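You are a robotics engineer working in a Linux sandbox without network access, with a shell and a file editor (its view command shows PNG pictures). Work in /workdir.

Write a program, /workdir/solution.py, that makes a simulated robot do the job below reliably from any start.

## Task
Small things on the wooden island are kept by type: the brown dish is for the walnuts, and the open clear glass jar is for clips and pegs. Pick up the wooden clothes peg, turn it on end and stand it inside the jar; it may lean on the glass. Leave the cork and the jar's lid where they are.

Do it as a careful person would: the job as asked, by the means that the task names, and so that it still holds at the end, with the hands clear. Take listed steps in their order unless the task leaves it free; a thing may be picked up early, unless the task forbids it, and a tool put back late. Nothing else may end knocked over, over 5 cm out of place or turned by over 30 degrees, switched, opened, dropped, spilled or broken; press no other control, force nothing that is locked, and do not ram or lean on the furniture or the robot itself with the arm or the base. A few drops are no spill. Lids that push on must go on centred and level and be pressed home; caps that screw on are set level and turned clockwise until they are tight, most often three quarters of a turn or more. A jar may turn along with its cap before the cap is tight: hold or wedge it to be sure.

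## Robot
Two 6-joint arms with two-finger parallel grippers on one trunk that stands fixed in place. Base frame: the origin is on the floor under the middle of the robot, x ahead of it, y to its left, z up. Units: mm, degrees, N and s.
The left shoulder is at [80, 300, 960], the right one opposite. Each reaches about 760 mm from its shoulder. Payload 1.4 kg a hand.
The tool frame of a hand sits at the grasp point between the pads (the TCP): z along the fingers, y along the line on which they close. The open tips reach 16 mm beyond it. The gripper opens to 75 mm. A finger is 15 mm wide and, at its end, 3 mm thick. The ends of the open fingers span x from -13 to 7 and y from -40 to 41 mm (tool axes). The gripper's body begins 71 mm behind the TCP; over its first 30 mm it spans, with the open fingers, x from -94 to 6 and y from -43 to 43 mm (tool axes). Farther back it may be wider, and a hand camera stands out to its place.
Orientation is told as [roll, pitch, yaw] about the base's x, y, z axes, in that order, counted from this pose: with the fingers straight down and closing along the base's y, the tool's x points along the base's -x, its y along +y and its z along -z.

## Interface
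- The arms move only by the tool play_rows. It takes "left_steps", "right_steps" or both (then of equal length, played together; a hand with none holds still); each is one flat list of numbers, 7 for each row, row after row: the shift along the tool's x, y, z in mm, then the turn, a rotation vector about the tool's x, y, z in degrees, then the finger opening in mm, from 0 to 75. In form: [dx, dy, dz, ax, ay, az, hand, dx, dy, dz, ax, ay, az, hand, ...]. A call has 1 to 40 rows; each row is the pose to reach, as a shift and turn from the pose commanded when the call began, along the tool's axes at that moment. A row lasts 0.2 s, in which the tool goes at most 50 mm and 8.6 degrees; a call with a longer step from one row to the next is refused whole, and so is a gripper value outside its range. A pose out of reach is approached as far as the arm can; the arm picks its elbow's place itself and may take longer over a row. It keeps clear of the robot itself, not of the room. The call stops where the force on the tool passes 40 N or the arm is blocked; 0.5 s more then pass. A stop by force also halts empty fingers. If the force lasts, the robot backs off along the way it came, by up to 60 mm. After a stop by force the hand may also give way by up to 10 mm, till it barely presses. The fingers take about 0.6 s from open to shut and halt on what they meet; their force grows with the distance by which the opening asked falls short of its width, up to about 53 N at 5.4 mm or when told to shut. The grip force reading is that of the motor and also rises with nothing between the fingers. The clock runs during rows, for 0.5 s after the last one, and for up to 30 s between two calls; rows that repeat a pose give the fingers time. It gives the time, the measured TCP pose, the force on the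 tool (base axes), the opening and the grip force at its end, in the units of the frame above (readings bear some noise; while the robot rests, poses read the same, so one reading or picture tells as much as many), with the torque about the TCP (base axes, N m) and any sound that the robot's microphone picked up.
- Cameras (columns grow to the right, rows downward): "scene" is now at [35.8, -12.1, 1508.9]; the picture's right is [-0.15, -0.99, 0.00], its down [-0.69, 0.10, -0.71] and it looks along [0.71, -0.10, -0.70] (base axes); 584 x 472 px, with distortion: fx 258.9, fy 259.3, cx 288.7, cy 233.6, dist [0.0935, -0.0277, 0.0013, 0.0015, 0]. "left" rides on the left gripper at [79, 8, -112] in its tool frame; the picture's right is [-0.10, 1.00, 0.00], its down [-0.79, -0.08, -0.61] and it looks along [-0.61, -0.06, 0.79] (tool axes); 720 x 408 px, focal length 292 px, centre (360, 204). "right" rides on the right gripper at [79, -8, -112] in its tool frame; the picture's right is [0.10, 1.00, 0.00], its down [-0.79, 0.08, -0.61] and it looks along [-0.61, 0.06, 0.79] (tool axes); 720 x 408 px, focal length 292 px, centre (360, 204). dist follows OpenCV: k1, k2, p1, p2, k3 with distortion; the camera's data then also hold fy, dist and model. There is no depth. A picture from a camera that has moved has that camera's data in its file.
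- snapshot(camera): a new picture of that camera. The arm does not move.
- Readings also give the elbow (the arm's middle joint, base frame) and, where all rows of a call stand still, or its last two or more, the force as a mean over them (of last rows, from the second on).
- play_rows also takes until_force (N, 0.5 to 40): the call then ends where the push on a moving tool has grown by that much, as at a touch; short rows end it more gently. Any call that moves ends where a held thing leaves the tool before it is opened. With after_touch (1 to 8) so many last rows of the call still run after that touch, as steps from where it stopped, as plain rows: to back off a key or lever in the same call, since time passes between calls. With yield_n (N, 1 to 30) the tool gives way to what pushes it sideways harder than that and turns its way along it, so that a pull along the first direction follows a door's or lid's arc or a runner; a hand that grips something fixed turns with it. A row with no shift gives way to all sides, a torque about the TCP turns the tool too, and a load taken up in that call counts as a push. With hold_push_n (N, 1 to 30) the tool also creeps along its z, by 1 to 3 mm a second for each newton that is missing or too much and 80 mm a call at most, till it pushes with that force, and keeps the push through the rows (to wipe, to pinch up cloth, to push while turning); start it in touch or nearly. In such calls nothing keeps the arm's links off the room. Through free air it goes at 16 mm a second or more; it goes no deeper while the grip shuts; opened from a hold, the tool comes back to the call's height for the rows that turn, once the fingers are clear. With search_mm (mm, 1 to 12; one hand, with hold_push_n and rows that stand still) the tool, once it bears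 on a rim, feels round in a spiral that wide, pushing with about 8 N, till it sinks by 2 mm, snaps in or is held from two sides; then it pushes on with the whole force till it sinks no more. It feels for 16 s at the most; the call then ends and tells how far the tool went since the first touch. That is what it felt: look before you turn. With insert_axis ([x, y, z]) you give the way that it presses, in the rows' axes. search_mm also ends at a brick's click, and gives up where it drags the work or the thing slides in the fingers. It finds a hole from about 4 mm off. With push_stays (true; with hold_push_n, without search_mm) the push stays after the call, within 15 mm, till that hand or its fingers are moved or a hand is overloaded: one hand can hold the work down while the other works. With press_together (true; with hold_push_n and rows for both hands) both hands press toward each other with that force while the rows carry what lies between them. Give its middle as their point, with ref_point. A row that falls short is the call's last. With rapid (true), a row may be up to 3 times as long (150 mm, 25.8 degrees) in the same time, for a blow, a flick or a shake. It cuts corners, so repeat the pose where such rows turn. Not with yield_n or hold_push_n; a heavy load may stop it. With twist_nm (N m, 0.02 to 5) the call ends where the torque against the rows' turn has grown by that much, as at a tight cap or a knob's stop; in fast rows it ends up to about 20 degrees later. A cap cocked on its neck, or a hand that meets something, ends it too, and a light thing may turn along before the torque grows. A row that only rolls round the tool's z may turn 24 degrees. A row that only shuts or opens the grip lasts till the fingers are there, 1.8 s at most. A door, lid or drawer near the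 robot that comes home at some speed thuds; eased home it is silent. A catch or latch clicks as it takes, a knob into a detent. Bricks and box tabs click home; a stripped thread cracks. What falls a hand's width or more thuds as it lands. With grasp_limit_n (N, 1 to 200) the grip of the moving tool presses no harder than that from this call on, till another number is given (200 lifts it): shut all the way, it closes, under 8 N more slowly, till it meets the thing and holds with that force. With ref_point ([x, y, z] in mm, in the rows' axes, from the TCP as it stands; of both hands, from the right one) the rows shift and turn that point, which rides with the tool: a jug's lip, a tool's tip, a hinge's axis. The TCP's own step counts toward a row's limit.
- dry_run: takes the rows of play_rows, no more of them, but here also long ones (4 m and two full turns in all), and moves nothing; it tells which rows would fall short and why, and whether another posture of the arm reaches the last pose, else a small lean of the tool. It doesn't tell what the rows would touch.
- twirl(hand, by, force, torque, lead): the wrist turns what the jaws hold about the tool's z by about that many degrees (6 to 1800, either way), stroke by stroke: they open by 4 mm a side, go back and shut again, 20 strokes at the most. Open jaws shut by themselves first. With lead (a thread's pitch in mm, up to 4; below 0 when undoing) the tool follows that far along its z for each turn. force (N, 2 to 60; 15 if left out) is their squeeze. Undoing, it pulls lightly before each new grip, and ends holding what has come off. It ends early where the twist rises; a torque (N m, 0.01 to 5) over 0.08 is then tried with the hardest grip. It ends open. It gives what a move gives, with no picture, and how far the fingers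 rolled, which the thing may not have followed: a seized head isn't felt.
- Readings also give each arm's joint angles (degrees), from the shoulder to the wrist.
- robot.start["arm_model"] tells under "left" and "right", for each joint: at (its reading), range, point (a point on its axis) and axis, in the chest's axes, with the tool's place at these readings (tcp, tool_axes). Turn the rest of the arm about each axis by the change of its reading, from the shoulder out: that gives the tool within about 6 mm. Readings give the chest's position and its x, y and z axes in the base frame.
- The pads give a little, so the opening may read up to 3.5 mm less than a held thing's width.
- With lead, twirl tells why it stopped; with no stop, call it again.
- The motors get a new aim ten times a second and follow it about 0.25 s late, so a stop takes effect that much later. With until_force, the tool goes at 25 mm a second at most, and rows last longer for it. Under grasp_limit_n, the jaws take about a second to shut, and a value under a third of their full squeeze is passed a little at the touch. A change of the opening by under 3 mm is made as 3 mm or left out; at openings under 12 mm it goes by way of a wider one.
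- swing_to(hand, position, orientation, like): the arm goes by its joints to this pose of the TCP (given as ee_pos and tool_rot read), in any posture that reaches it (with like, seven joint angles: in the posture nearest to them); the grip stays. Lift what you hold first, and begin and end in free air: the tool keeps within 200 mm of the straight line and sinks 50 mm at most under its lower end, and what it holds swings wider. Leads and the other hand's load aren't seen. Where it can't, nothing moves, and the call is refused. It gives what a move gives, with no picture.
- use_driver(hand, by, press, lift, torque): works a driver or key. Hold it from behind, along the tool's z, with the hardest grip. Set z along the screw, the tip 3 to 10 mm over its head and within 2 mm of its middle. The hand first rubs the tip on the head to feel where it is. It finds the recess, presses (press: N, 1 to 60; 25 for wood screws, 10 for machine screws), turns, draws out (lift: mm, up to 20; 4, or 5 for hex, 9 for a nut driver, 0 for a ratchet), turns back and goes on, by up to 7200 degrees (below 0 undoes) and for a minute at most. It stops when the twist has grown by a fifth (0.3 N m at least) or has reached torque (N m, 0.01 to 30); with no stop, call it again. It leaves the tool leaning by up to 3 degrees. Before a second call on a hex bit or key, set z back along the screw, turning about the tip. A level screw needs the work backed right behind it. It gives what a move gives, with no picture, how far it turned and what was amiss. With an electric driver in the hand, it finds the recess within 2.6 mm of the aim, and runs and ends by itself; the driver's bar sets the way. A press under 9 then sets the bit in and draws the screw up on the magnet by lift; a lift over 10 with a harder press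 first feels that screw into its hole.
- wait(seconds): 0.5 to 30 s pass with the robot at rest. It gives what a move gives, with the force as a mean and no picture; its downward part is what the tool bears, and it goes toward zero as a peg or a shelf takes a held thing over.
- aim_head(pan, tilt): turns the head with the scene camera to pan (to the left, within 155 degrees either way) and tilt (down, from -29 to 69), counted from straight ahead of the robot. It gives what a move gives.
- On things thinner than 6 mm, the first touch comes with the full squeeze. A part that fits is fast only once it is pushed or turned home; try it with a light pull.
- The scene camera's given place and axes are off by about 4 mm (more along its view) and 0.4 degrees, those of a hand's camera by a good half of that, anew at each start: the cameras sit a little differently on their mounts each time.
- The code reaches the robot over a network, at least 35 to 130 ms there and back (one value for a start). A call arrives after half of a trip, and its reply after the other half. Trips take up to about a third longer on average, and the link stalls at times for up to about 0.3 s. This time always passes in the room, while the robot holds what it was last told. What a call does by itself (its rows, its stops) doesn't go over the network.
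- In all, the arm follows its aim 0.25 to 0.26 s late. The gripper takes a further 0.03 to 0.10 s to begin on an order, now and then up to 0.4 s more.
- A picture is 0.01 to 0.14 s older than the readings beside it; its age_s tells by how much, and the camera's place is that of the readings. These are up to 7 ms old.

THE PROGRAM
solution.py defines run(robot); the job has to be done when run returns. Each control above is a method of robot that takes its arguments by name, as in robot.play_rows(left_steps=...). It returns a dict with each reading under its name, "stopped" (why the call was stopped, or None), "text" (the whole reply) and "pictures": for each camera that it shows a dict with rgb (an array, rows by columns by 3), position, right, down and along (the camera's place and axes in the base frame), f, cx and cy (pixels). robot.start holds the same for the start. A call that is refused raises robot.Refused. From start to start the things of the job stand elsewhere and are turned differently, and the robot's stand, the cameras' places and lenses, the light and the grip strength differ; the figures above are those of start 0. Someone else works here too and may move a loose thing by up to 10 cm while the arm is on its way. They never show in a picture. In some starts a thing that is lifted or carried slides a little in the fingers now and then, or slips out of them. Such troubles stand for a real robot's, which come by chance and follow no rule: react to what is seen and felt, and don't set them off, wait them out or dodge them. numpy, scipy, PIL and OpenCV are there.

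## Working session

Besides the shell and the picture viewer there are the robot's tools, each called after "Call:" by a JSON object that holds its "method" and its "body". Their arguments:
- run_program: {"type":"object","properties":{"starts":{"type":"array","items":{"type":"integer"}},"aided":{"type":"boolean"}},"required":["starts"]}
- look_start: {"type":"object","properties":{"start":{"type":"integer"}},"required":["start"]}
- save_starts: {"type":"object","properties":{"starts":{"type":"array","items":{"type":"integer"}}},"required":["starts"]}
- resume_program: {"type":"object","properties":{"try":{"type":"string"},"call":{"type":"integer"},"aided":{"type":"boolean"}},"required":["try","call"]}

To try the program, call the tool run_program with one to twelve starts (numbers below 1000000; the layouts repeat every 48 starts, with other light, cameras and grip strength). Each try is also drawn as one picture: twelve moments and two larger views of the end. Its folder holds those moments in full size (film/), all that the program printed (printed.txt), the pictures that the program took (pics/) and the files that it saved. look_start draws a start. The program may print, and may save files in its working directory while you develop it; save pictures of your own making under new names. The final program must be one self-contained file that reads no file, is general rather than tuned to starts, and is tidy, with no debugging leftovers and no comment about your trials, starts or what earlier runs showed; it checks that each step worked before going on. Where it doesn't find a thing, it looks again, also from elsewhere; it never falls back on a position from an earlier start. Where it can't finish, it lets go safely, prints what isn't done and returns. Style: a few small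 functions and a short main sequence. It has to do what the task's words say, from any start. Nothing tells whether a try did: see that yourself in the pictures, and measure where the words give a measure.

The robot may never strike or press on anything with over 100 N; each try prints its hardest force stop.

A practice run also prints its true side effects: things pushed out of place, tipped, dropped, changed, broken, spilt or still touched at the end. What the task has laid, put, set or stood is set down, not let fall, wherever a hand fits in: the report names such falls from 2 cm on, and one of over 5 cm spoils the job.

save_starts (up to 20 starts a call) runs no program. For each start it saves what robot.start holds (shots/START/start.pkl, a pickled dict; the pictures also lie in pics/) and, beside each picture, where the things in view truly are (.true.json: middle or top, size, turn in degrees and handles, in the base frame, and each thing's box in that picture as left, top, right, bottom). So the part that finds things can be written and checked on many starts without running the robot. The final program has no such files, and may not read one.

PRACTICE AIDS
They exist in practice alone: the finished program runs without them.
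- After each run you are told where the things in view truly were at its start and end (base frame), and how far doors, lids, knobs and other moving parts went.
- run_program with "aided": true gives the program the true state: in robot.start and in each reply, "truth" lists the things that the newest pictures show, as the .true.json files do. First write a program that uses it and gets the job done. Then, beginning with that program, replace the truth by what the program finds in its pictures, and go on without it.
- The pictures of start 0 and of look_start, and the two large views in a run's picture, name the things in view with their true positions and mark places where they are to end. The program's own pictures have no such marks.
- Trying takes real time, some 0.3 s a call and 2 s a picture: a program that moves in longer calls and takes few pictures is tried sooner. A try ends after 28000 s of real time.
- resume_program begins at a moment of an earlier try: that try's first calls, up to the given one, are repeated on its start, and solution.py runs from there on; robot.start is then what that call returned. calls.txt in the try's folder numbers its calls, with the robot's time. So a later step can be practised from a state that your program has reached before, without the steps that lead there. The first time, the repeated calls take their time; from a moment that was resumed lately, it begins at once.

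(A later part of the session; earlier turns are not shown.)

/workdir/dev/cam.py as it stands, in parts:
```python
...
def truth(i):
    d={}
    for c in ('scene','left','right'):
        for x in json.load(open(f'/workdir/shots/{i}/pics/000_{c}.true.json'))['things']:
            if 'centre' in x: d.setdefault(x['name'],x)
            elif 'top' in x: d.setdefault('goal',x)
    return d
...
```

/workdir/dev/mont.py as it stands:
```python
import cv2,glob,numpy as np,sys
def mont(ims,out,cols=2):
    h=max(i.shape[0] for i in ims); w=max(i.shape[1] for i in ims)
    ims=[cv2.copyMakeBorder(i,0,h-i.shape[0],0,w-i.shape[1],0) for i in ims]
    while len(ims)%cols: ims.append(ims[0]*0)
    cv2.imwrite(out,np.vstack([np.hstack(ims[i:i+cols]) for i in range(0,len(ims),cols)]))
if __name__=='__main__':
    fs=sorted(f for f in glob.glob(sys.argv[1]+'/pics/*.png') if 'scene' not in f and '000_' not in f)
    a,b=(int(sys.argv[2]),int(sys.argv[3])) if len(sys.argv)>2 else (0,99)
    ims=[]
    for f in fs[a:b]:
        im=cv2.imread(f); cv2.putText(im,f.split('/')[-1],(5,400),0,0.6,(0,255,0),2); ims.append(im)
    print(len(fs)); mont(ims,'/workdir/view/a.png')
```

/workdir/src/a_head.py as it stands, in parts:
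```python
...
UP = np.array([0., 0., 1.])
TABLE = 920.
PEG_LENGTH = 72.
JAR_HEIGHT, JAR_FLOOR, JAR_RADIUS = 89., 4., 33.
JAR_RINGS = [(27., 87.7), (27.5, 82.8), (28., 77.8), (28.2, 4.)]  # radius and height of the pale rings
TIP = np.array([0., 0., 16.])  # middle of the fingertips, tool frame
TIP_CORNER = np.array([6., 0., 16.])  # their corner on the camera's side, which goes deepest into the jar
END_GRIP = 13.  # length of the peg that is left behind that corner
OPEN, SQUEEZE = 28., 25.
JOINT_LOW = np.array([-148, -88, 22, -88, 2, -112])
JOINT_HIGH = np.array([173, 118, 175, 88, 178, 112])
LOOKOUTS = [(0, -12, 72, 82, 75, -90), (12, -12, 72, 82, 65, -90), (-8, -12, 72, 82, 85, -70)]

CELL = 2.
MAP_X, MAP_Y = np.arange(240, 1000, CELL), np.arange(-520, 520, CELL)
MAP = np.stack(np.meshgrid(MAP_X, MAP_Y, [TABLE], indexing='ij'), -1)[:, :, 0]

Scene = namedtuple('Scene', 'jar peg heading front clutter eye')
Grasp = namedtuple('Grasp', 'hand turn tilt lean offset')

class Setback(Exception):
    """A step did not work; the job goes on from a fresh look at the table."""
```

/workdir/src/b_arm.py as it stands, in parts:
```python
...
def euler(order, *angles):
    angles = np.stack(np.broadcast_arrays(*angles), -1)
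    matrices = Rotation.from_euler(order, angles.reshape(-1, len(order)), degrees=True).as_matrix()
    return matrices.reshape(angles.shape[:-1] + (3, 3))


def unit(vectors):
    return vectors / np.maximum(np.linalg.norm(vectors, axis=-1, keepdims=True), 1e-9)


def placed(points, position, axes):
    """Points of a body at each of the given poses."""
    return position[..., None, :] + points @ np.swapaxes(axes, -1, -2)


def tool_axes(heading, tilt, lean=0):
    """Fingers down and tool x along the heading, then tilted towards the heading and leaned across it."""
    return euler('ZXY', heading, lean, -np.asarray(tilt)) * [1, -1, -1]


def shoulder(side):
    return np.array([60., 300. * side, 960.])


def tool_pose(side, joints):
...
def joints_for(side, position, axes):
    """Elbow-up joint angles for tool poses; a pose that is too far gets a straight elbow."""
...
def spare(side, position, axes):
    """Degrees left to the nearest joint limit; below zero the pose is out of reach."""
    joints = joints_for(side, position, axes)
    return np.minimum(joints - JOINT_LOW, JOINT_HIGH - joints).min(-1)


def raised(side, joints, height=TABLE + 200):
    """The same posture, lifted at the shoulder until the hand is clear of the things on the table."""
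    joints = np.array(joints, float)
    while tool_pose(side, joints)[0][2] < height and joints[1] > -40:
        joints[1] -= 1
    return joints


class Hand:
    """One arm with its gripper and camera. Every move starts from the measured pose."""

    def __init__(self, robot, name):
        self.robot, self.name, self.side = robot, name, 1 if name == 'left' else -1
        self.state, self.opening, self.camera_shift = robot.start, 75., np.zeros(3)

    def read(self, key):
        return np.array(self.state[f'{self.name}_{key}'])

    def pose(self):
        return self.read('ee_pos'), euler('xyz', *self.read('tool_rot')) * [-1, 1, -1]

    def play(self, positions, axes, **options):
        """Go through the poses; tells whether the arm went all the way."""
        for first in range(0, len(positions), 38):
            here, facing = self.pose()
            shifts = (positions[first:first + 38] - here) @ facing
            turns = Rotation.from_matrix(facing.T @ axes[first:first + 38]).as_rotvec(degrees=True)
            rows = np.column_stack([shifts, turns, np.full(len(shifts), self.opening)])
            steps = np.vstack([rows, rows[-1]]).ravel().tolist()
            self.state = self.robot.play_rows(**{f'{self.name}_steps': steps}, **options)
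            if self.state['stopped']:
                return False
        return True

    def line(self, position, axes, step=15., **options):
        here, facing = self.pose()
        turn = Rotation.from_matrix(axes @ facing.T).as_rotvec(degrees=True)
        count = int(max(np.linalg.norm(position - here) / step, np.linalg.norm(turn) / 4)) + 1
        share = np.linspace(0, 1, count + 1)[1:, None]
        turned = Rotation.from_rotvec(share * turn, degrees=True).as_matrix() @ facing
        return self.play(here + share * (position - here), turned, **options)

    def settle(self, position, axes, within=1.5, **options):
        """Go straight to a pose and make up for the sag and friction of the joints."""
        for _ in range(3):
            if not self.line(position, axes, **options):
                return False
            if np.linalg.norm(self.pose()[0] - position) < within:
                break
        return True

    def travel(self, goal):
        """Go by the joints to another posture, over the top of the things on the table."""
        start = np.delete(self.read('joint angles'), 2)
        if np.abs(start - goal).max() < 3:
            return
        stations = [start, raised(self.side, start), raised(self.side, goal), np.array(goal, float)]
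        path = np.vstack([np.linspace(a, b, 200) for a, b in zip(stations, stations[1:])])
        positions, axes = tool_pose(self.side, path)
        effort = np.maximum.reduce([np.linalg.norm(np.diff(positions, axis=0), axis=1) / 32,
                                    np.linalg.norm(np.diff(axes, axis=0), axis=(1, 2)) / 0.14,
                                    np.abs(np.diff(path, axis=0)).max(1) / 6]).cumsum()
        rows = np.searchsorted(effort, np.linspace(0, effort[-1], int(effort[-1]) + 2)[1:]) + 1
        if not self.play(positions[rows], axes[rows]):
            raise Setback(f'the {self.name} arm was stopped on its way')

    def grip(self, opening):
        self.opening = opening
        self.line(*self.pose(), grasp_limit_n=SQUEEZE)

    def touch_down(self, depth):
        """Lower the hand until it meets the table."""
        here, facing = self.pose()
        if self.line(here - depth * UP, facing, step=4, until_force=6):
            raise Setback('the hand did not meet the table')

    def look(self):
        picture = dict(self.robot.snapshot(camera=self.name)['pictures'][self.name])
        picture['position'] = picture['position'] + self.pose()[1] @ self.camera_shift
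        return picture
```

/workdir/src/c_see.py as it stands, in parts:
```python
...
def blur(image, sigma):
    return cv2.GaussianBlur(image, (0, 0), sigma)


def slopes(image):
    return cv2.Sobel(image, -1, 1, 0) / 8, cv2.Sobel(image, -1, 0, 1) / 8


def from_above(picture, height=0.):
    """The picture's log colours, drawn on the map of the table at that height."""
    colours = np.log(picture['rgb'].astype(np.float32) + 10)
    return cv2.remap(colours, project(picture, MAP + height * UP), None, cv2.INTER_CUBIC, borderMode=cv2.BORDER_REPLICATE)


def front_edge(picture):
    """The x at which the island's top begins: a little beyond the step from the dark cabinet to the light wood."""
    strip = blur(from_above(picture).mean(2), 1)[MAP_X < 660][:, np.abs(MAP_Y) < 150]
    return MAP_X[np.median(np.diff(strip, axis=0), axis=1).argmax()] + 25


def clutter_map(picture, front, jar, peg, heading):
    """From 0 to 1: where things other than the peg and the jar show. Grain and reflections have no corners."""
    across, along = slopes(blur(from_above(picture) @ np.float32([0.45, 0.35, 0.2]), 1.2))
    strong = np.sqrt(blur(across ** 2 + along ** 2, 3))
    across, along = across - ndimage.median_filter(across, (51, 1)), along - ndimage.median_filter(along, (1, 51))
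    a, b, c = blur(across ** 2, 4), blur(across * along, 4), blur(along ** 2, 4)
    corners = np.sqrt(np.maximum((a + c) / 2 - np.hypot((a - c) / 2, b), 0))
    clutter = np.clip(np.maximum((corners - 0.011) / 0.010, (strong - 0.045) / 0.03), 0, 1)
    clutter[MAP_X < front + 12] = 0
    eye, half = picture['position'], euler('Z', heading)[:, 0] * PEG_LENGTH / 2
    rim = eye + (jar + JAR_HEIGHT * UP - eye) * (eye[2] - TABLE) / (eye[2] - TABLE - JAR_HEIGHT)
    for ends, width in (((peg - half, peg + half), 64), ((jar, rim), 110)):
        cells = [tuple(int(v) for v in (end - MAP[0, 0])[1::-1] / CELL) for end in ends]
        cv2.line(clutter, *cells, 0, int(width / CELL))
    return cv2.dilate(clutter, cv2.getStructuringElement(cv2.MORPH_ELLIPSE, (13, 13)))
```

```bash
cd /workdir; cp -r src src_v1; python3 - <<'EOF'
import re
p='src/a_head.py'; s=open(p).read()
s=s.replace("TABLE = 920.\n","TABLE = 920.\nCRUISE = TABLE + 185  # the hand travels at this height or above\n")
s=s.replace("END_GRIP = 13.","CAMERA = np.array([79., 0., -112.])\nSIGHT = np.array([-0.28, 0., 0.96])  # from the camera to the middle of what the fingers leave free of its picture\nEND_GRIP = 13.")
s=s.replace("LOOKOUTS = [(0, -12, 72, 82, 75, -90), (12, -12, 72, 82, 65, -90), (-8, -12, 72, 82, 85, -70)]","PARKED = (0, -12, 72, 82, 75, -90)  # joint angles with the hand out of the scene camera's view")
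s=s.replace("Scene = namedtuple('Scene', 'jar peg heading front clutter eye')","Scene = namedtuple('Scene', 'eye front clutter jar peg heading', defaults=(np.zeros(3), None, None))")
open(p,'w').write(s)

p='src/b_arm.py'; s=open(p).read()
a=s.index('def raised'); b=s.index('class Hand')
s=s[:a]+'''def raised(side, joints):
    """A posture over the given one in which the hand is clear of the things on the table."""
    position, axes = tool_pose(side, np.array(joints, float))
    position[2] = max(position[2], CRUISE)
    joints = np.clip(joints_for(side, position, axes), JOINT_LOW + 8, JOINT_HIGH - 4)
    while tool_pose(side, joints)[0][2] < CRUISE - 1 and joints[1] > -40:
        joints[1] -= 1
    return joints


'''+s[b:]
a=s.index('class Hand')
s=s[:a]+'''class Hand:
    """One arm with its gripper and camera. Every move starts from the measured pose."""

    def __init__(self, robot, name):
        self.robot, self.name, self.side = robot, name, 1 if name == 'left' else -1
        self.state, self.opening = robot.start, 75.

    def read(self, key):
        return np.array(self.state[f'{self.name}_{key}'])

    def pose(self):
        return self.read('ee_pos'), euler('xyz', *self.read('tool_rot')) * [-1, 1, -1]

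    def holds_peg(self):
        return self.opening == 0 and 7 < self.read('grip_width') < 16

    def play(self, positions, axes, **options):
        """Go through the poses."""
        for first in range(0, len(positions), 38):
            here, facing = self.pose()
            shifts = (positions[first:first + 38] - here) @ facing
            turns = Rotation.from_matrix(facing.T @ axes[first:first + 38]).as_rotvec(degrees=True)
            rows = np.column_stack([shifts, turns, np.full(len(shifts), self.opening)])
            steps = np.vstack([rows, rows[-1]]).ravel().tolist()
            self.state = self.robot.play_rows(**{f'{self.name}_steps': steps}, **options)
            if self.state['stopped']:
                raise Setback(f'the {self.name} arm was stopped: {self.state["stopped"]}')

    def line(self, position, axes, step=15., **options):
        here, facing = self.pose()
        turn = Rotation.from_matrix(axes @ facing.T).as_rotvec(degrees=True)
        count = int(max(np.linalg.norm(position - here) / step, np.linalg.norm(turn) / 4)) + 1
        share = np.linspace(0, 1, count + 1)[1:, None]
        turned = Rotation.from_rotvec(share * turn, degrees=True).as_matrix() @ facing
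        self.play(here + share * (position - here), turned, **options)

    def settle(self, position, axes, within=2., step=15.):
        """Go straight to a pose and make up for the sag and friction of the joints."""
        for _ in range(3):
            if np.linalg.norm(self.pose()[0] - position) > within or np.abs(self.pose()[1] - axes).max() > 0.04:
                self.line(position, axes, step)

    def travel(self, goal):
        """Go by the joints to another posture, over the top of the things on the table."""
        start = np.delete(self.read('joint angles'), 2)
        if np.abs(start - goal).max() < 3:
            return
        stations = [start, raised(self.side, start), raised(self.side, goal), np.array(goal, float)]
        path = np.vstack([np.linspace(a, b, 200) for a, b in zip(stations, stations[1:])])
        positions, axes = tool_pose(self.side, path)
        effort = np.maximum.reduce([np.linalg.norm(np.diff(positions, axis=0), axis=1) / 30,
                                    np.linalg.norm(np.diff(axes, axis=0), axis=(1, 2)) / 0.13,
                                    np.abs(np.diff(path, axis=0)).max(1) / 6]).cumsum()
        rows = np.searchsorted(effort, np.linspace(0, effort[-1], int(effort[-1]) + 2)[1:]) + 1
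        self.play(positions[rows], axes[rows])

    def go(self, position, axes):
        self.travel(joints_for(self.side, position, axes))

    def grip(self, opening):
        self.opening = opening
        self.line(*self.pose(), grasp_limit_n=SQUEEZE)

    def touch_down(self, seconds):
        """Let the hand creep down until it rests lightly on the table."""
        here, facing = self.pose()
        rows = int(seconds * 5)
        self.play(np.tile(here, (rows, 1)), np.tile(facing, (rows, 1, 1)), hold_push_n=3, insert_axis=(-UP @ facing).tolist())

    def look(self):
        return self.robot.snapshot(camera=self.name)['pictures'][self.name]
'''
open(p,'w').write(s)

p='src/c_see.py'; s=open(p).read()
a=s.index('def clutter_map')
s=s[:a]+'''def clutter_map(picture, front, known=()):
    """From 0 to 1: where things show, apart from the known ones. Grain and reflections have no corners."""
    across, along = slopes(blur(from_above(picture) @ np.float32([0.45, 0.35, 0.2]), 1.2))
    strong = np.sqrt(blur(across ** 2 + along ** 2, 3))
    across, along = across - ndimage.median_filter(across, (51, 1)), along - ndimage.median_filter(along, (1, 51))
    a, b, c = blur(across ** 2, 4), blur(across * along, 4), blur(along ** 2, 4)
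    corners = np.sqrt(np.maximum((a + c) / 2 - np.hypot((a - c) / 2, b), 0))
    clutter = np.clip(np.maximum((corners - 0.011) / 0.010, (strong - 0.045) / 0.03), 0, 1)
    clutter[MAP_X < front + 12] = 0
    for *ends, width in known:
        cells = [(behind(picture['position'], end) - MAP[0, 0])[1::-1] / CELL for end in ends]
        cv2.line(clutter, *np.int32(cells), 0, int(width / CELL))
    return cv2.dilate(clutter, cv2.getStructuringElement(cv2.MORPH_ELLIPSE, (13, 13)))


def behind(eye, points):
    """The places on the table that the points hide from the eye."""
    return eye + (points - eye) * (eye[2] - TABLE) / (eye[2] - points[..., 2:])
'''
open(p,'w').write(s)
EOF
cat > src/d_plan.py <<'EOF'


# ---------------------------------------------------------------- choosing poses

def hand_outline():
    """Points on the outside of the fingers, the gripper's body, the wrist and the camera (tool frame)."""
    fingers = [(x, y * (OPEN / 2 + 2 + (16 - z) * (0.3 if x > 0 else 0.15)), z) for z in range(16, -69, -14)
               for x in (6, (z - 17) / 2, z - 23) for y in (-1, 1)]
    body = product((-94, -69, -44, -19, 6), (-43, -21, 0, 21, 43), (-71, -101))
    wrist = [(-44 + 36 * np.cos(a), 36 * np.sin(a), z) for a in np.arange(8) * np.pi / 4 for z in (-135, -170, -205)]
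    camera = product((30, 50, 70, 96), (-20, 0, 20), (-106, -126))
    return np.array([*fingers, *body, *wrist, *camera], float)


HAND = hand_outline()
WOBBLE = 0.08 * np.linalg.norm(HAND - TIP, axis=1)  # how far each point may lie from where it is read


def azimuth(vector):
    return np.degrees(np.arctan2(vector[..., 1], vector[..., 0]))


def outward(side, position):
    return unit((position - shoulder(side)) * [1, 1, 0])


def clutter_at(scene, points):
    return ndimage.map_coordinates(scene.clutter, np.moveaxis((points - MAP[0, 0])[..., :2], -1, 0) / CELL, order=0)


def risk(scene, position, axes):
    """From 0 to 1: how likely the hand meets something at each pose.

    A point is blocked where the scene camera saw a thing both in its direction and on the table under it.
    """
    points = placed(HAND, position, axes) - WOBBLE[:, None] * UP
    blocked = np.minimum(clutter_at(scene, points), clutter_at(scene, behind(scene.eye, points)))
    from_jar = np.linalg.norm((points - scene.jar)[..., :2], axis=-1) - JAR_RADIUS - WOBBLE
    at_jar = np.clip(1 - np.maximum(from_jar, points[..., 2] - TABLE - JAR_HEIGHT) / 20, 0, 1)
    return np.maximum.reduce([blocked, at_jar, points[..., 2] < TABLE - 3]).max(-1)


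def view_pose(scene, hand, target, nearest):
    """How poor the best view of the target by the hand's camera is, and the pose for it."""
    tilt, distance = np.array(list(product(range(5, 60, 3), range(nearest, 700, 20)))).T
    axes = tool_axes(azimuth(shoulder(hand.side) - target), -tilt)
    position = target - distance[:, None] * (axes @ SIGHT) - axes @ CAMERA
    usable = (spare(hand.side, position, axes) > 6) & (position[:, 2] > CRUISE - 10)
    cost = np.where(usable, distance + 2 * np.abs(tilt - 15) + 600 * risk(scene, position, axes), np.inf)
    return cost.min(), position[cost.argmin()], axes[cost.argmin()]


def mouth_pose(side, target, point, least_tilt):
    """The steepest pose, tilted away from the shoulder, that brings a point of the tool to the target; and its tilt."""
    tilts = np.arange(least_tilt, 96)
    axes = tool_axes(azimuth(shoulder(side) - target), -tilts)
    position = target - axes @ point
    room = spare(side, position, axes)
    best = np.argmax(np.minimum(room, 8))
    return position[best], axes[best], tilts[best] if room[best] > 0 else np.inf


def grasp_pose(grasp, centre, heading):
    """The tool's pose with the fingertips on the table, on both sides of the peg."""
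    axes = tool_axes(heading + grasp.turn, grasp.tilt, grasp.lean)
    along = euler('Z', heading + grasp.turn)[..., 0]
    rise = 6.5 * np.abs(axes[..., 2, 0]) + OPEN / 2 * np.abs(axes[..., 2, 1])
    return centre + np.asarray(grasp.offset)[..., None] * along + rise[..., None] * UP - axes @ TIP, axes


def hover_over(side, position):
    """A place above the given one; far out it lies nearer the shoulder, to stay within reach."""
    far = np.clip(np.linalg.norm(position - shoulder(side), axis=-1, keepdims=True) - 380, 0, 140) / 4
    return position + 60 * UP - far * outward(side, position)


def grasp_cost(scene, grasp, centre, heading):
    """How awkward each grasp is; infinite where it is out of reach."""
    side = grasp.hand.side
    position, axes = grasp_pose(grasp, centre, heading)
    hover = hover_over(side, position)
    room = np.minimum.reduce([spare(side, p, axes) for p in (position, position + 14 * UP, hover)])
    cost, usable = np.full(room.shape, np.inf), room > 2
    if usable.any():
        danger = [risk(scene, p[usable], axes[usable]) for p in (position, hover, hover + 40 * UP)]
        cost[usable] = 100 * np.max(danger, 0) + 2 * np.maximum(10 - room[usable], 0)
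    return cost + np.abs(grasp.lean) + np.square(grasp.lean) / 20


def end_grasps(scene, hands, leans, less_tilt):
    """For each hand that reaches into the jar, its grasps at the peg's ends and how awkward each is at the jar."""
    for hand in hands:
        target = scene.jar + (JAR_HEIGHT - 15) * UP + 8 * outward(hand.side, scene.jar)
        position, axes, tilt = mouth_pose(hand.side, target, TIP_CORNER, 45)
        if np.isfinite(tilt):
            at_jar = 2 * (tilt - 45) + 100 * risk(scene._replace(jar=np.zeros(3)), position, axes)
            turn, less, lean = np.array(list(product((0, 180), less_tilt, leans))).T
            offset = np.full(len(turn), END_GRIP - 5 - PEG_LENGTH / 2)
            yield Grasp(hand, turn, np.clip(85 - tilt, 10, 30) - less, lean, offset), less + at_jar


def middle_grasps(hand):
    choices = product((0, 180), range(-50, 31, 5), range(-30, 31, 5), range(-24, 25, 8))
    turn, tilt, lean, offset = np.array(list(choices)).T
    return Grasp(hand, turn, tilt, lean, offset), np.square(tilt + 5) / 120 + np.square(offset) / 30


def cheapest(scene, grasps, extra):
    """The cost of the best of the given grasps, and that grasp."""
    cost = grasp_cost(scene, grasps, scene.peg, scene.heading) + extra
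    return cost.min(), Grasp(grasps.hand, *(values[cost.argmin()] for values in grasps[1:]))


def choose_spot(scene, hands, grasp):
    """Cost, place and heading for laying the held peg down so that it can be taken by its end, or brought nearer."""
    x, y, heading = np.array(list(product(np.arange(scene.front + 45, scene.front + 260, 20),
                                          range(-260, 261, 20), range(0, 360, 12)))).T
    spots = np.column_stack([x, y, np.full(len(x), TABLE)])
    cost = grasp_cost(scene, grasp, spots, heading) + np.linalg.norm(spots - scene.peg, axis=1) / 40
    cost += np.maximum(scene.front + 100 - x, 0) / 8
    for along in np.linspace(-0.6, 0.6, 5) * PEG_LENGTH:
        point = spots + along * euler('Z', heading)[..., 0]
        cost += 60 * clutter_at(scene, point) + 60 * (np.linalg.norm(point - scene.jar, axis=1) < JAR_RADIUS + 45)
    keep = np.argsort(cost)[:1500]
    spots, heading, cost, onward = spots[keep], heading[keep], cost[keep], [np.full(len(keep), 999.)]
    for grasps, extra in end_grasps(scene, hands, (-4, 0, 4), (0,)):
        reach = spots - shoulder(grasps.hand.side)
        askew = np.abs(np.sin(np.radians(azimuth(reach) - heading)))
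        onward.append(extra[0] + grasp_cost(scene, grasps, spots[:, None], heading[:, None]).min(1))
        onward.append(extra[0] + np.linalg.norm(reach, axis=1) / 8 + 30 * askew)
    cost += np.min(onward, 0)
    return cost.min(), spots[cost.argmin()], heading[cost.argmin()]


def choose_grasp(scene, hands, detour):
    """The best grasp, and where to lay the peg down with it: nowhere, if it is one at the peg's end."""
    options = [(*cheapest(scene, *family), None) for family in end_grasps(scene, hands, range(-12, 13, 4), (0, 4, 8))]
    for hand in hands:
        cost, grasp = cheapest(scene, *middle_grasps(hand))
        if np.isfinite(cost):
            onward, *spot = choose_spot(scene, hands, grasp)
            options.append((cost + onward + detour, grasp, spot))
    cost, grasp, spot = min(options, key=lambda option: option[0], default=(np.inf, None, None))
    if cost > 900:
        raise Setback('no arm has a way to the peg')
    return grasp, spot
EOF
cat > dev/offplan.py <<'EOF'
import sys,time; sys.path[:0]=['/workdir','/workdir/dev']
import cam; from solution import *
class H:
    def __init__(s,n): s.name=n; s.side=1 if n=='left' else -1
hands=[H('left'),H('right')]
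def clearance(t,position,axes,jar=True):
    P=placed(HAND,position,axes); out={}
    def cyl(c,r,h): return np.maximum(np.linalg.norm(P[:,:2]-c[:2],axis=1)-r,P[:,2]-TABLE-h).min()
    if jar: out['jar']=cyl(np.array(t['goal']['top']),33,89)
    if 'jar lid' in t: out['lid']=cyl(np.array(t['jar lid']['centre']),32,14)
    if 'cork' in t: out['cork']=cyl(np.array(t['cork']['centre']),11,38)
    if 'nut cracker' in t:
        c=np.array(t['nut cracker']['centre']); d=P-c
        out['nc']=min(np.maximum.reduce([abs(d[:,0])-45,abs(d[:,1])-150,P[:,2]-TABLE-25]).min(),
          np.maximum.reduce([abs(d[:,0])-18,abs(d[:,1])-145,P[:,2]-TABLE-80-0.62*np.maximum(125-d[:,1],0)]).min())
    k=min(out,key=out.get); return f'{k}{out[k]:.0f}' if out[k]<25 else ''
def scene_of(i):
    t=cam.truth(i); pic=cam.start(i)['pictures']['scene']
    peg=np.array([*t['clothes peg']['centre'][:2],TABLE]); jar=np.array([*t['goal']['top'][:2],TABLE]); yaw=t['clothes peg']['yaw']
    front=front_edge(pic); half=euler('Z',yaw)[:,0]*36
    return t,Scene(pic['position'],front,clutter_map(pic,front,[(peg-half,peg+half,64),(jar,jar+89*UP,110)]),jar,peg,yaw)
if __name__=='__main__':
  for i in map(int,sys.argv[1:]) if sys.argv[1:] else range(32):
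    t,sc=scene_of(i); t0=time.time(); o=[]
    try:
      for k in range(4):
        g,spot=choose_grasp(sc,hands,25+15*k); o.append(f"{g.hand.name[0]}{[int(v) for v in g[1:]]} c{float(grasp_cost(sc,g,sc.peg[None],np.array([sc.heading]))[0]):.0f} {clearance(t,*grasp_pose(g,sc.peg,sc.heading))}")
        if spot is None:
            p,a,th=mouth_pose(g.hand.side,sc.jar+74*UP+8*outward(g.hand.side,sc.jar),TIP_CORNER,45); o.append(f'th{th} {clearance(t,p,a,False)}'); break
        s,h=spot; o.append(f"-> {s[:2].astype(int)} {h:.0f} {clearance(t,*grasp_pose(g,s,h))}"); sc=sc._replace(peg=s,heading=h)
    except Setback as e: o.append(str(e))
    print(i,int(sc.front),*o,f'{time.time()-t0:.1f}s')
EOF
cat src/[a-d]_*.py > solution.py; python3 dev/offplan.py
```

```text
0 309 l[180, -40, -15, 16] c26  -> [454  20] 336  r[0, 30, 0, -28] c0  th45  1.2s
1 395 r[0, 22, 12, -28] c62  th45  0.4s
2 299 l[180, -30, 0, 0] c0  -> [484 100] 36  l[0, 30, 0, -28] c0  th45  1.4s
3 305 r[180, -40, 0, 0] c0  -> [510 -60] 324  r[0, 30, 0, -28] c0  th45 nc25 1.3s
4 305 l[180, 30, 0, -28] c4  th45  0.7s
5 345 l[0, -30, 0, 8] c0  -> [450  20] 156  r[180, 30, 0, -28] c0  th45  1.2s
6 311 r[180, 30, 4, -28] c5  th45  0.6s
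7 297 l[180, -20, -15, 0] c27  -> [462 100] 264  l[0, 26, 0, -28] c2  th45  1.2s
8 347 l[180, -20, 0, 0] c0  -> [452 200] 48  l[0, 30, 0, -28] c0  th45  1.1s
9 299 l[0, 30, 4, -28] c5  th46  0.6s
10 303 l[180, -15, -15, 24] c42  -> [408   0] 252  l[0, 30, 0, -28] c0  th45  0.9s
11 493 r[0, -45, 0, 0] c0  -> [ 538 -160] 132  r[180, 12, 4, -28] c9  th73 nc3 0.5s
12 297 l[180, -40, 0, 0] c10  -> [462  40] 336  r[0, 30, 0, -28] c2  th45  1.5s
13 353 l[180, 30, -12, -28] c119 jar-24 th45  0.5s
14 301 l[0, -25, -10, -8] c15  -> [426  80] 84  l[180, 30, 0, -28] c0  th45  1.3s
15 297 r[0, -25, 0, 0] c0  -> [ 462 -120] 144  r[180, 30, 0, -28] c0  th45  1.3s
16 311 l[0, 30, -4, -28] c5  th53  0.6s
17 303 r[0, -45, 0, 0] c0  -> [428  60] 288  r[180, 30, 0, -28] c0  th45  1.4s
18 345 l[180, 0, -10, 0] c23  -> [510 180] 240  l[180, 30, -4, -28] c7  th45  1.2s
19 301 r[0, -15, 0, 0] c0  -> [ 426 -160] 144  r[180, 30, 0, -28] c0  th45  1.3s
20 307 l[180, -30, 0, 0] c0  -> [432 -20] 336  r[0, 30, 0, -28] c0  th45  1.4s
21 303 l[180, -25, 10, -16] c15  -> [428 160] 36  l[0, 30, 0, -28] c0  th45  1.3s
22 303 r[0, -35, 0, 0] c4  -> [408 -20] 204  l[180, 30, 0, -28] c0  th45  1.5s
23 299 l[180, -30, 10, 8] c15  -> [464  60] 36  l[0, 30, 0, -28] c0  th45  1.4s
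24 299 l[0, 22, -12, -28] c42  th45  0.7s
25 439 l[180, -30, 0, 0] c0  -> [504 160] 48  l[0, 10, -4, -28] c6  th88  0.6s
26 353 l[180, 20, 15, 0] c28  -> [478  60] 84  l[180, 30, 0, -28] c0 cork20 th45  1.1s
27 297 l[0, -20, -15, 0] c29  -> [502   0] 96  r[0, 30, 0, -28] c2  th49  1.2s
28 307 l[180, -5, -15, 16] c26  -> [432  60] 252  l[0, 30, 4, -28] c5  th45  1.3s
29 435 l[180, -35, 0, 24] c0  -> [520 -80] 324  r[0, 22, 0, -28] c47  th47  0.8s
30 399 l[180, -20, -15, 0] c26  -> [524 140] 264  l[0, 22, 8, -28] c12  th45  0.6s
31 491 no arm has a way to the peg 0.0s
```

```bash
cd /workdir; python3 - <<'EOF'
p='src/a_head.py'; s=open(p).read()
s=s.replace("'hand turn tilt lean offset'","'hand turn skew tilt lean offset'").replace("OPEN, SQUEEZE = 28., 25.","OPEN, AJAR, SQUEEZE = 36., 19., 25.")
open(p,'w').write(s)
p='src/d_plan.py'; s=open(p).read()
a=s.index('def risk'); b=s.index('def view_pose')
s=s[:a]+'''def risk(scene, position, axes):
    """The cost of coming near things at each pose; about 200 where the hand may well touch one.

    A point is blocked where the scene camera saw a thing both in its direction and on the table under it.
    """
    points = placed(HAND, position, axes) - WOBBLE[:, None] * UP
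    blocked = np.minimum(clutter_at(scene, points), clutter_at(scene, behind(scene.eye, points)))
    from_jar = np.linalg.norm((points - scene.jar)[..., :2], axis=-1) - JAR_RADIUS - WOBBLE
    from_jar = np.maximum(from_jar, points[..., 2] - TABLE - JAR_HEIGHT).min(-1)
    danger = np.maximum.reduce([blocked.max(-1) * (0.8 + 3 * blocked.mean(-1)), 1 - from_jar / 20,
                                (TABLE + 2 - points[..., 2].min(-1)) / 8 - 0.5]).clip(0)
    return 50 * danger + 150 * danger ** 3


'''+s[b:]
s=s.replace("600 * risk(scene, position, axes)","3 * risk(scene, position, axes)")
a=s.index('def mouth_pose'); b=s.index('def hover_over')
s=s[:a]+'''def mouth_pose(side, direction, target, point, least_tilt):
    """The steepest pose, tilted that way, that brings a point of the tool to the target; and its tilt."""
    tilts = np.arange(least_tilt, 96)
    axes = tool_axes(direction + 180, -tilts)
    position = target - axes @ point
    room = spare(side, position, axes)
    best = np.argmax(np.minimum(room, 8))
    return position[best], axes[best], tilts[best] if room[best] > 0 else np.inf


def way_in(scene, hand):
    """Cost, direction and tilt of the hand's best way into the jar's mouth."""
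    ways = []
    for aside in range(-32, 33, 8):
        direction = azimuth(scene.jar - shoulder(hand.side)) + aside
        target = scene.jar + euler('Z', direction) @ [8, 0, JAR_HEIGHT - 12]
        position, axes, tilt = mouth_pose(hand.side, direction, target, TIP_CORNER, 45)
        near = risk(scene._replace(jar=np.zeros(3)), position, axes)
        ways.append((2 * (tilt - 45) + abs(aside) / 3 + near, direction, tilt))
    return min(ways)


def grasp_pose(grasp, centre, heading):
    """The tool's pose with the fingertips on the table, on both sides of the peg."""
    axes = tool_axes(heading + grasp.turn + grasp.skew, grasp.tilt, grasp.lean)
    along = euler('Z', heading + grasp.turn)[..., 0]
    rise = 6.5 * np.abs(axes[..., 2, 0]) + OPEN / 2 * np.abs(axes[..., 2, 1])
    return centre + np.asarray(grasp.offset)[..., None] * along + rise[..., None] * UP - axes @ TIP, axes


'''+s[b:]
a=s.index('        danger = [risk'); b=s.index('def cheapest')
s=s[:a]+'''        near = np.max([risk(scene, p[usable], axes[usable]) for p in (position, hover, hover + 40 * UP)], 0)
        cost[usable] = near + 2 * np.maximum(10 - room[usable], 0)
    return cost + np.abs(grasp.lean) + np.square(grasp.lean) / 20 + np.square(grasp.skew) / 50


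def end_grasps(scene, hand, skews, leans, less_tilts):
    """The hand's grasps at the peg's ends, and how awkward each is at the jar."""
    cost, _, tilt = way_in(scene, hand)
    turn, skew, less, lean = np.array(list(product((0, 180), skews, less_tilts, leans))).T
    offset = np.full(len(turn), END_GRIP - 5 - PEG_LENGTH / 2)
    return Grasp(hand, turn, skew, np.clip(85 - tilt, 10, 30) - less, lean, offset), cost + less + np.abs(skew) / 2


def middle_grasps(hand):
    choices = product((0, 180), range(-36, 37, 9), range(-50, 31, 5), range(-18, 19, 6), range(-24, 25, 8))
    grasps = Grasp(hand, *np.array(list(choices)).T)
    return grasps, np.square(grasps.tilt + 5) / 120 + np.square(grasps.offset) / 30


'''+s[b:]
s=s.replace("""    cost = grasp_cost(scene, grasp, spots, heading) + np""","""    cost = grasp_cost(scene, grasp._replace(skew=0), spots, heading) + np""")
s=s.replace("""    for grasps, extra in end_grasps(scene, hands, (-4, 0, 4), (0,)):
        reach = spots - shoulder(grasps.hand.side)""","""    for hand in hands:
        grasps, extra = end_grasps(scene, hand, (0,), (-4, 0, 4), (0,))
        reach = spots - shoulder(hand.side)""")
s=s.replace("""    options = [(*cheapest(scene, *family), None) for family in end_grasps(scene, hands, range(-12, 13, 4), (0, 4, 8))]
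    for hand in hands:
""","""    options = []
    for hand in hands:
        at_ends = end_grasps(scene, hand, range(-20, 21, 5), range(-8, 9, 4), (0, 4, 8))
        options.append((*cheapest(scene, *at_ends), None))
""").replace(", default=(np.inf, None, None))",")")
open(p,'w').write(s)
p='dev/offplan.py'; s=open(p).read()
s=s.replace("p,a,th=mouth_pose(g.hand.side,sc.jar+74*UP+8*outward(g.hand.side,sc.jar),TIP_CORNER,45); o.append(f'th{th} {clearance(t,p,a,False)}'); break",
"c,d,th=way_in(sc,g.hand); p,a,th=mouth_pose(g.hand.side,d,sc.jar+euler('Z',d)@[8,0,77],TIP_CORNER,45); o.append(f'th{th} c{c:.0f} {clearance(t,p,a,False)}'); break")
s=s.replace("*grasp_pose(g,s,h)","*grasp_pose(g._replace(skew=0),s,h)")
open(p,'w').write(s)
EOF
cat src/[a-d]_*.py > solution.py; python3 dev/offplan.py
```

```text
0 309 l[180, 27, -45, -6, 0] c22  -> [454  20] 336  r[0, 0, 30, 0, -28] c0  th45 c0  1.8s
1 395 r[0, 15, 30, 4, -28] c26  th45 c0  0.7s
2 299 l[0, 10, 30, -4, -28] c21  th45 c0  0.8s
3 305 r[180, 0, -40, 0, 0] c0  -> [510 -60] 324  r[0, 0, 30, 0, -28] c0  th45 c3  1.7s
4 305 l[180, -5, 30, 0, -28] c0  th45 c0  1.0s
5 345 l[180, 20, 30, 0, -28] c22  th47 c4  0.7s
6 311 r[180, 5, 30, 0, -28] c0  th45 c0  1.0s
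7 297 r[0, 15, 26, 8, -28] c28  th45 c0  0.7s
8 347 l[180, 0, -20, 0, 0] c0  -> [452 200] 48  l[0, 0, 30, 0, -28] c0  th45 c0  1.5s
9 299 l[0, 5, 30, 0, -28] c2  th46 c2  0.8s
10 303 l[180, 36, -25, 0, 0] c26  -> [468 120] 36  l[0, 0, 30, 0, -28] c0  th45 c0  1.3s
11 493 r[0, 0, -45, 0, 0] c0  -> [ 538 -160] 132  r[180, 0, 11, 4, -28] c10  th74 c61 nc18 0.8s
12 297 l[0, 15, 30, 0, -28] c18  th54 c18  0.8s
13 353 r[0, 18, -50, 0, -8] c64 jar18 -> [438 140] 216  l[180, 0, 30, 0, -28] c0  th45 c0  1.4s
14 301 l[180, -18, 15, 0, 0] c12  -> [446 160] 228  l[180, 0, 30, 0, -28] c0  th45 c0  1.8s
15 297 r[0, 0, -25, 0, 0] c0  -> [ 462 -120] 144  r[180, 0, 30, 0, -28] c0  th45 c0  1.7s
16 311 l[0, -5, 30, 0, -28] c0  th54 c18  1.0s
17 303 r[0, 0, -45, 0, 8] c0  -> [428  60] 288  r[180, 0, 30, 0, -28] c0  th45 c0  1.8s
18 345 l[0, -18, 0, 6, 8] c20  -> [430 160] 228  l[180, 0, 30, 0, -28] c0  th45 c0  1.7s
19 301 r[0, 0, -15, 0, 0] c0  -> [ 426 -160] 144  r[180, 0, 30, 0, -28] c0  th45 c0  1.8s
20 307 l[180, 0, -30, 0, 0] c0  -> [432 -20] 336  r[0, 0, 30, 0, -28] c0  th45 c0  1.8s
21 303 l[180, -18, -30, 0, 0] c6  -> [448 220] 48  l[0, 0, 30, 0, -28] c0  th45 c0  1.7s
22 303 r[0, 0, -35, 0, 0] c2  -> [408   0] 204  l[180, 0, 30, 0, -28] c0  th45 c0  2.0s
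23 299 l[180, -18, -35, 0, 0] c6  -> [464  60] 36  l[0, 0, 30, 0, -28] c0  th45 c0  1.7s
24 299 l[0, -15, 30, -4, -28] c10  th45 c0  0.9s
25 439 l[180, 0, -30, 0, 0] c0  -> [524  60] 24  r[180, 0, -35, 0, 0] c0  -> [524  40] 36  r[180, 0, -30, 0, 8] c0  -> [524  40] 36  r[180, 0, -30, 0, 8] c0  -> [524  40] 36  2.1s
26 353 l[180, 10, 30, 8, -28] c15  th45 c0  0.6s
27 297 r[180, 20, 26, 8, -28] c25  th49 c8  0.8s
28 307 l[180, 0, -15, -18, 0] c35  -> [432  60] 264  l[0, 0, 30, 0, -28] c0  th45 c0  1.7s
29 435 l[180, -18, -35, 6, 0] c14  -> [580 200] 48  l[0, 5, 24, -4, -28] c6  th61 c32  0.8s
30 399 l[180, 0, -20, -12, 0] c35  -> [524 140] 264  l[0, 0, 22, 8, -28] c12  th45 c0  1.3s
31 491 no arm has a way to the peg 0.1s
```

```bash
cd /workdir; cat > /tmp/q.py <<'EOF'
import sys; sys.path[:0]=['/workdir','/workdir/dev']
from offplan import *
from mont import mont
ims=[]
for i in (25,11,31,13):
    t,sc=scene_of(i); print(i,sc.jar,sc.peg,sc.heading,t['nut cracker']['centre'],[way_in(sc,h) for h in hands])
    pic=cam.start(i)['pictures']['scene']
    im=(np.exp(from_above(pic))-10).clip(0,255)[...,::-1]; im[...,0]=np.maximum(im[...,0],sc.clutter*255)
    ims.append(cv2.resize(im.astype(np.uint8)[::-1,::-1],None,fx=1.4,fy=1.4))
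mont(ims,'view/a.png')
EOF
python3 /tmp/q.py
```

```text
25 [760. -16. 920.] [539.  39. 920.] -56.0 [610.0, -250.0, 957.0] [(np.float64(2482.117820232014), np.float64(-24.295776370658), np.int64(88)), (np.float64(274.9441645002432), np.float64(22.083097381553277), np.int64(83))]
11 [755. -88. 920.] [607.  -8. 920.] -176.0 [660.0, -300.0, 957.0] [(np.float64(inf), np.float64(-61.17346033514217), inf), (np.float64(60.666666666666664), np.float64(8.963591459667352), np.int64(74))]
31 [635.  45. 920.] [747.  62. 920.] 125.0 [660.0, -200.0, 957.0] [(np.float64(26.0), np.float64(0.08375458238064581), np.int64(54)), (np.float64(71.25300380092065), np.float64(6.963756532073521), np.int64(63))]
13 [457.  12. 920.] [587.  47. 920.] -141.0 [510.0, -350.0, 957.0] [(np.float64(0.0636409161254815), np.float64(-35.95866314430391), np.int64(45)), (np.float64(0.0), np.float64(38.16359986648772), np.int64(45))]
```

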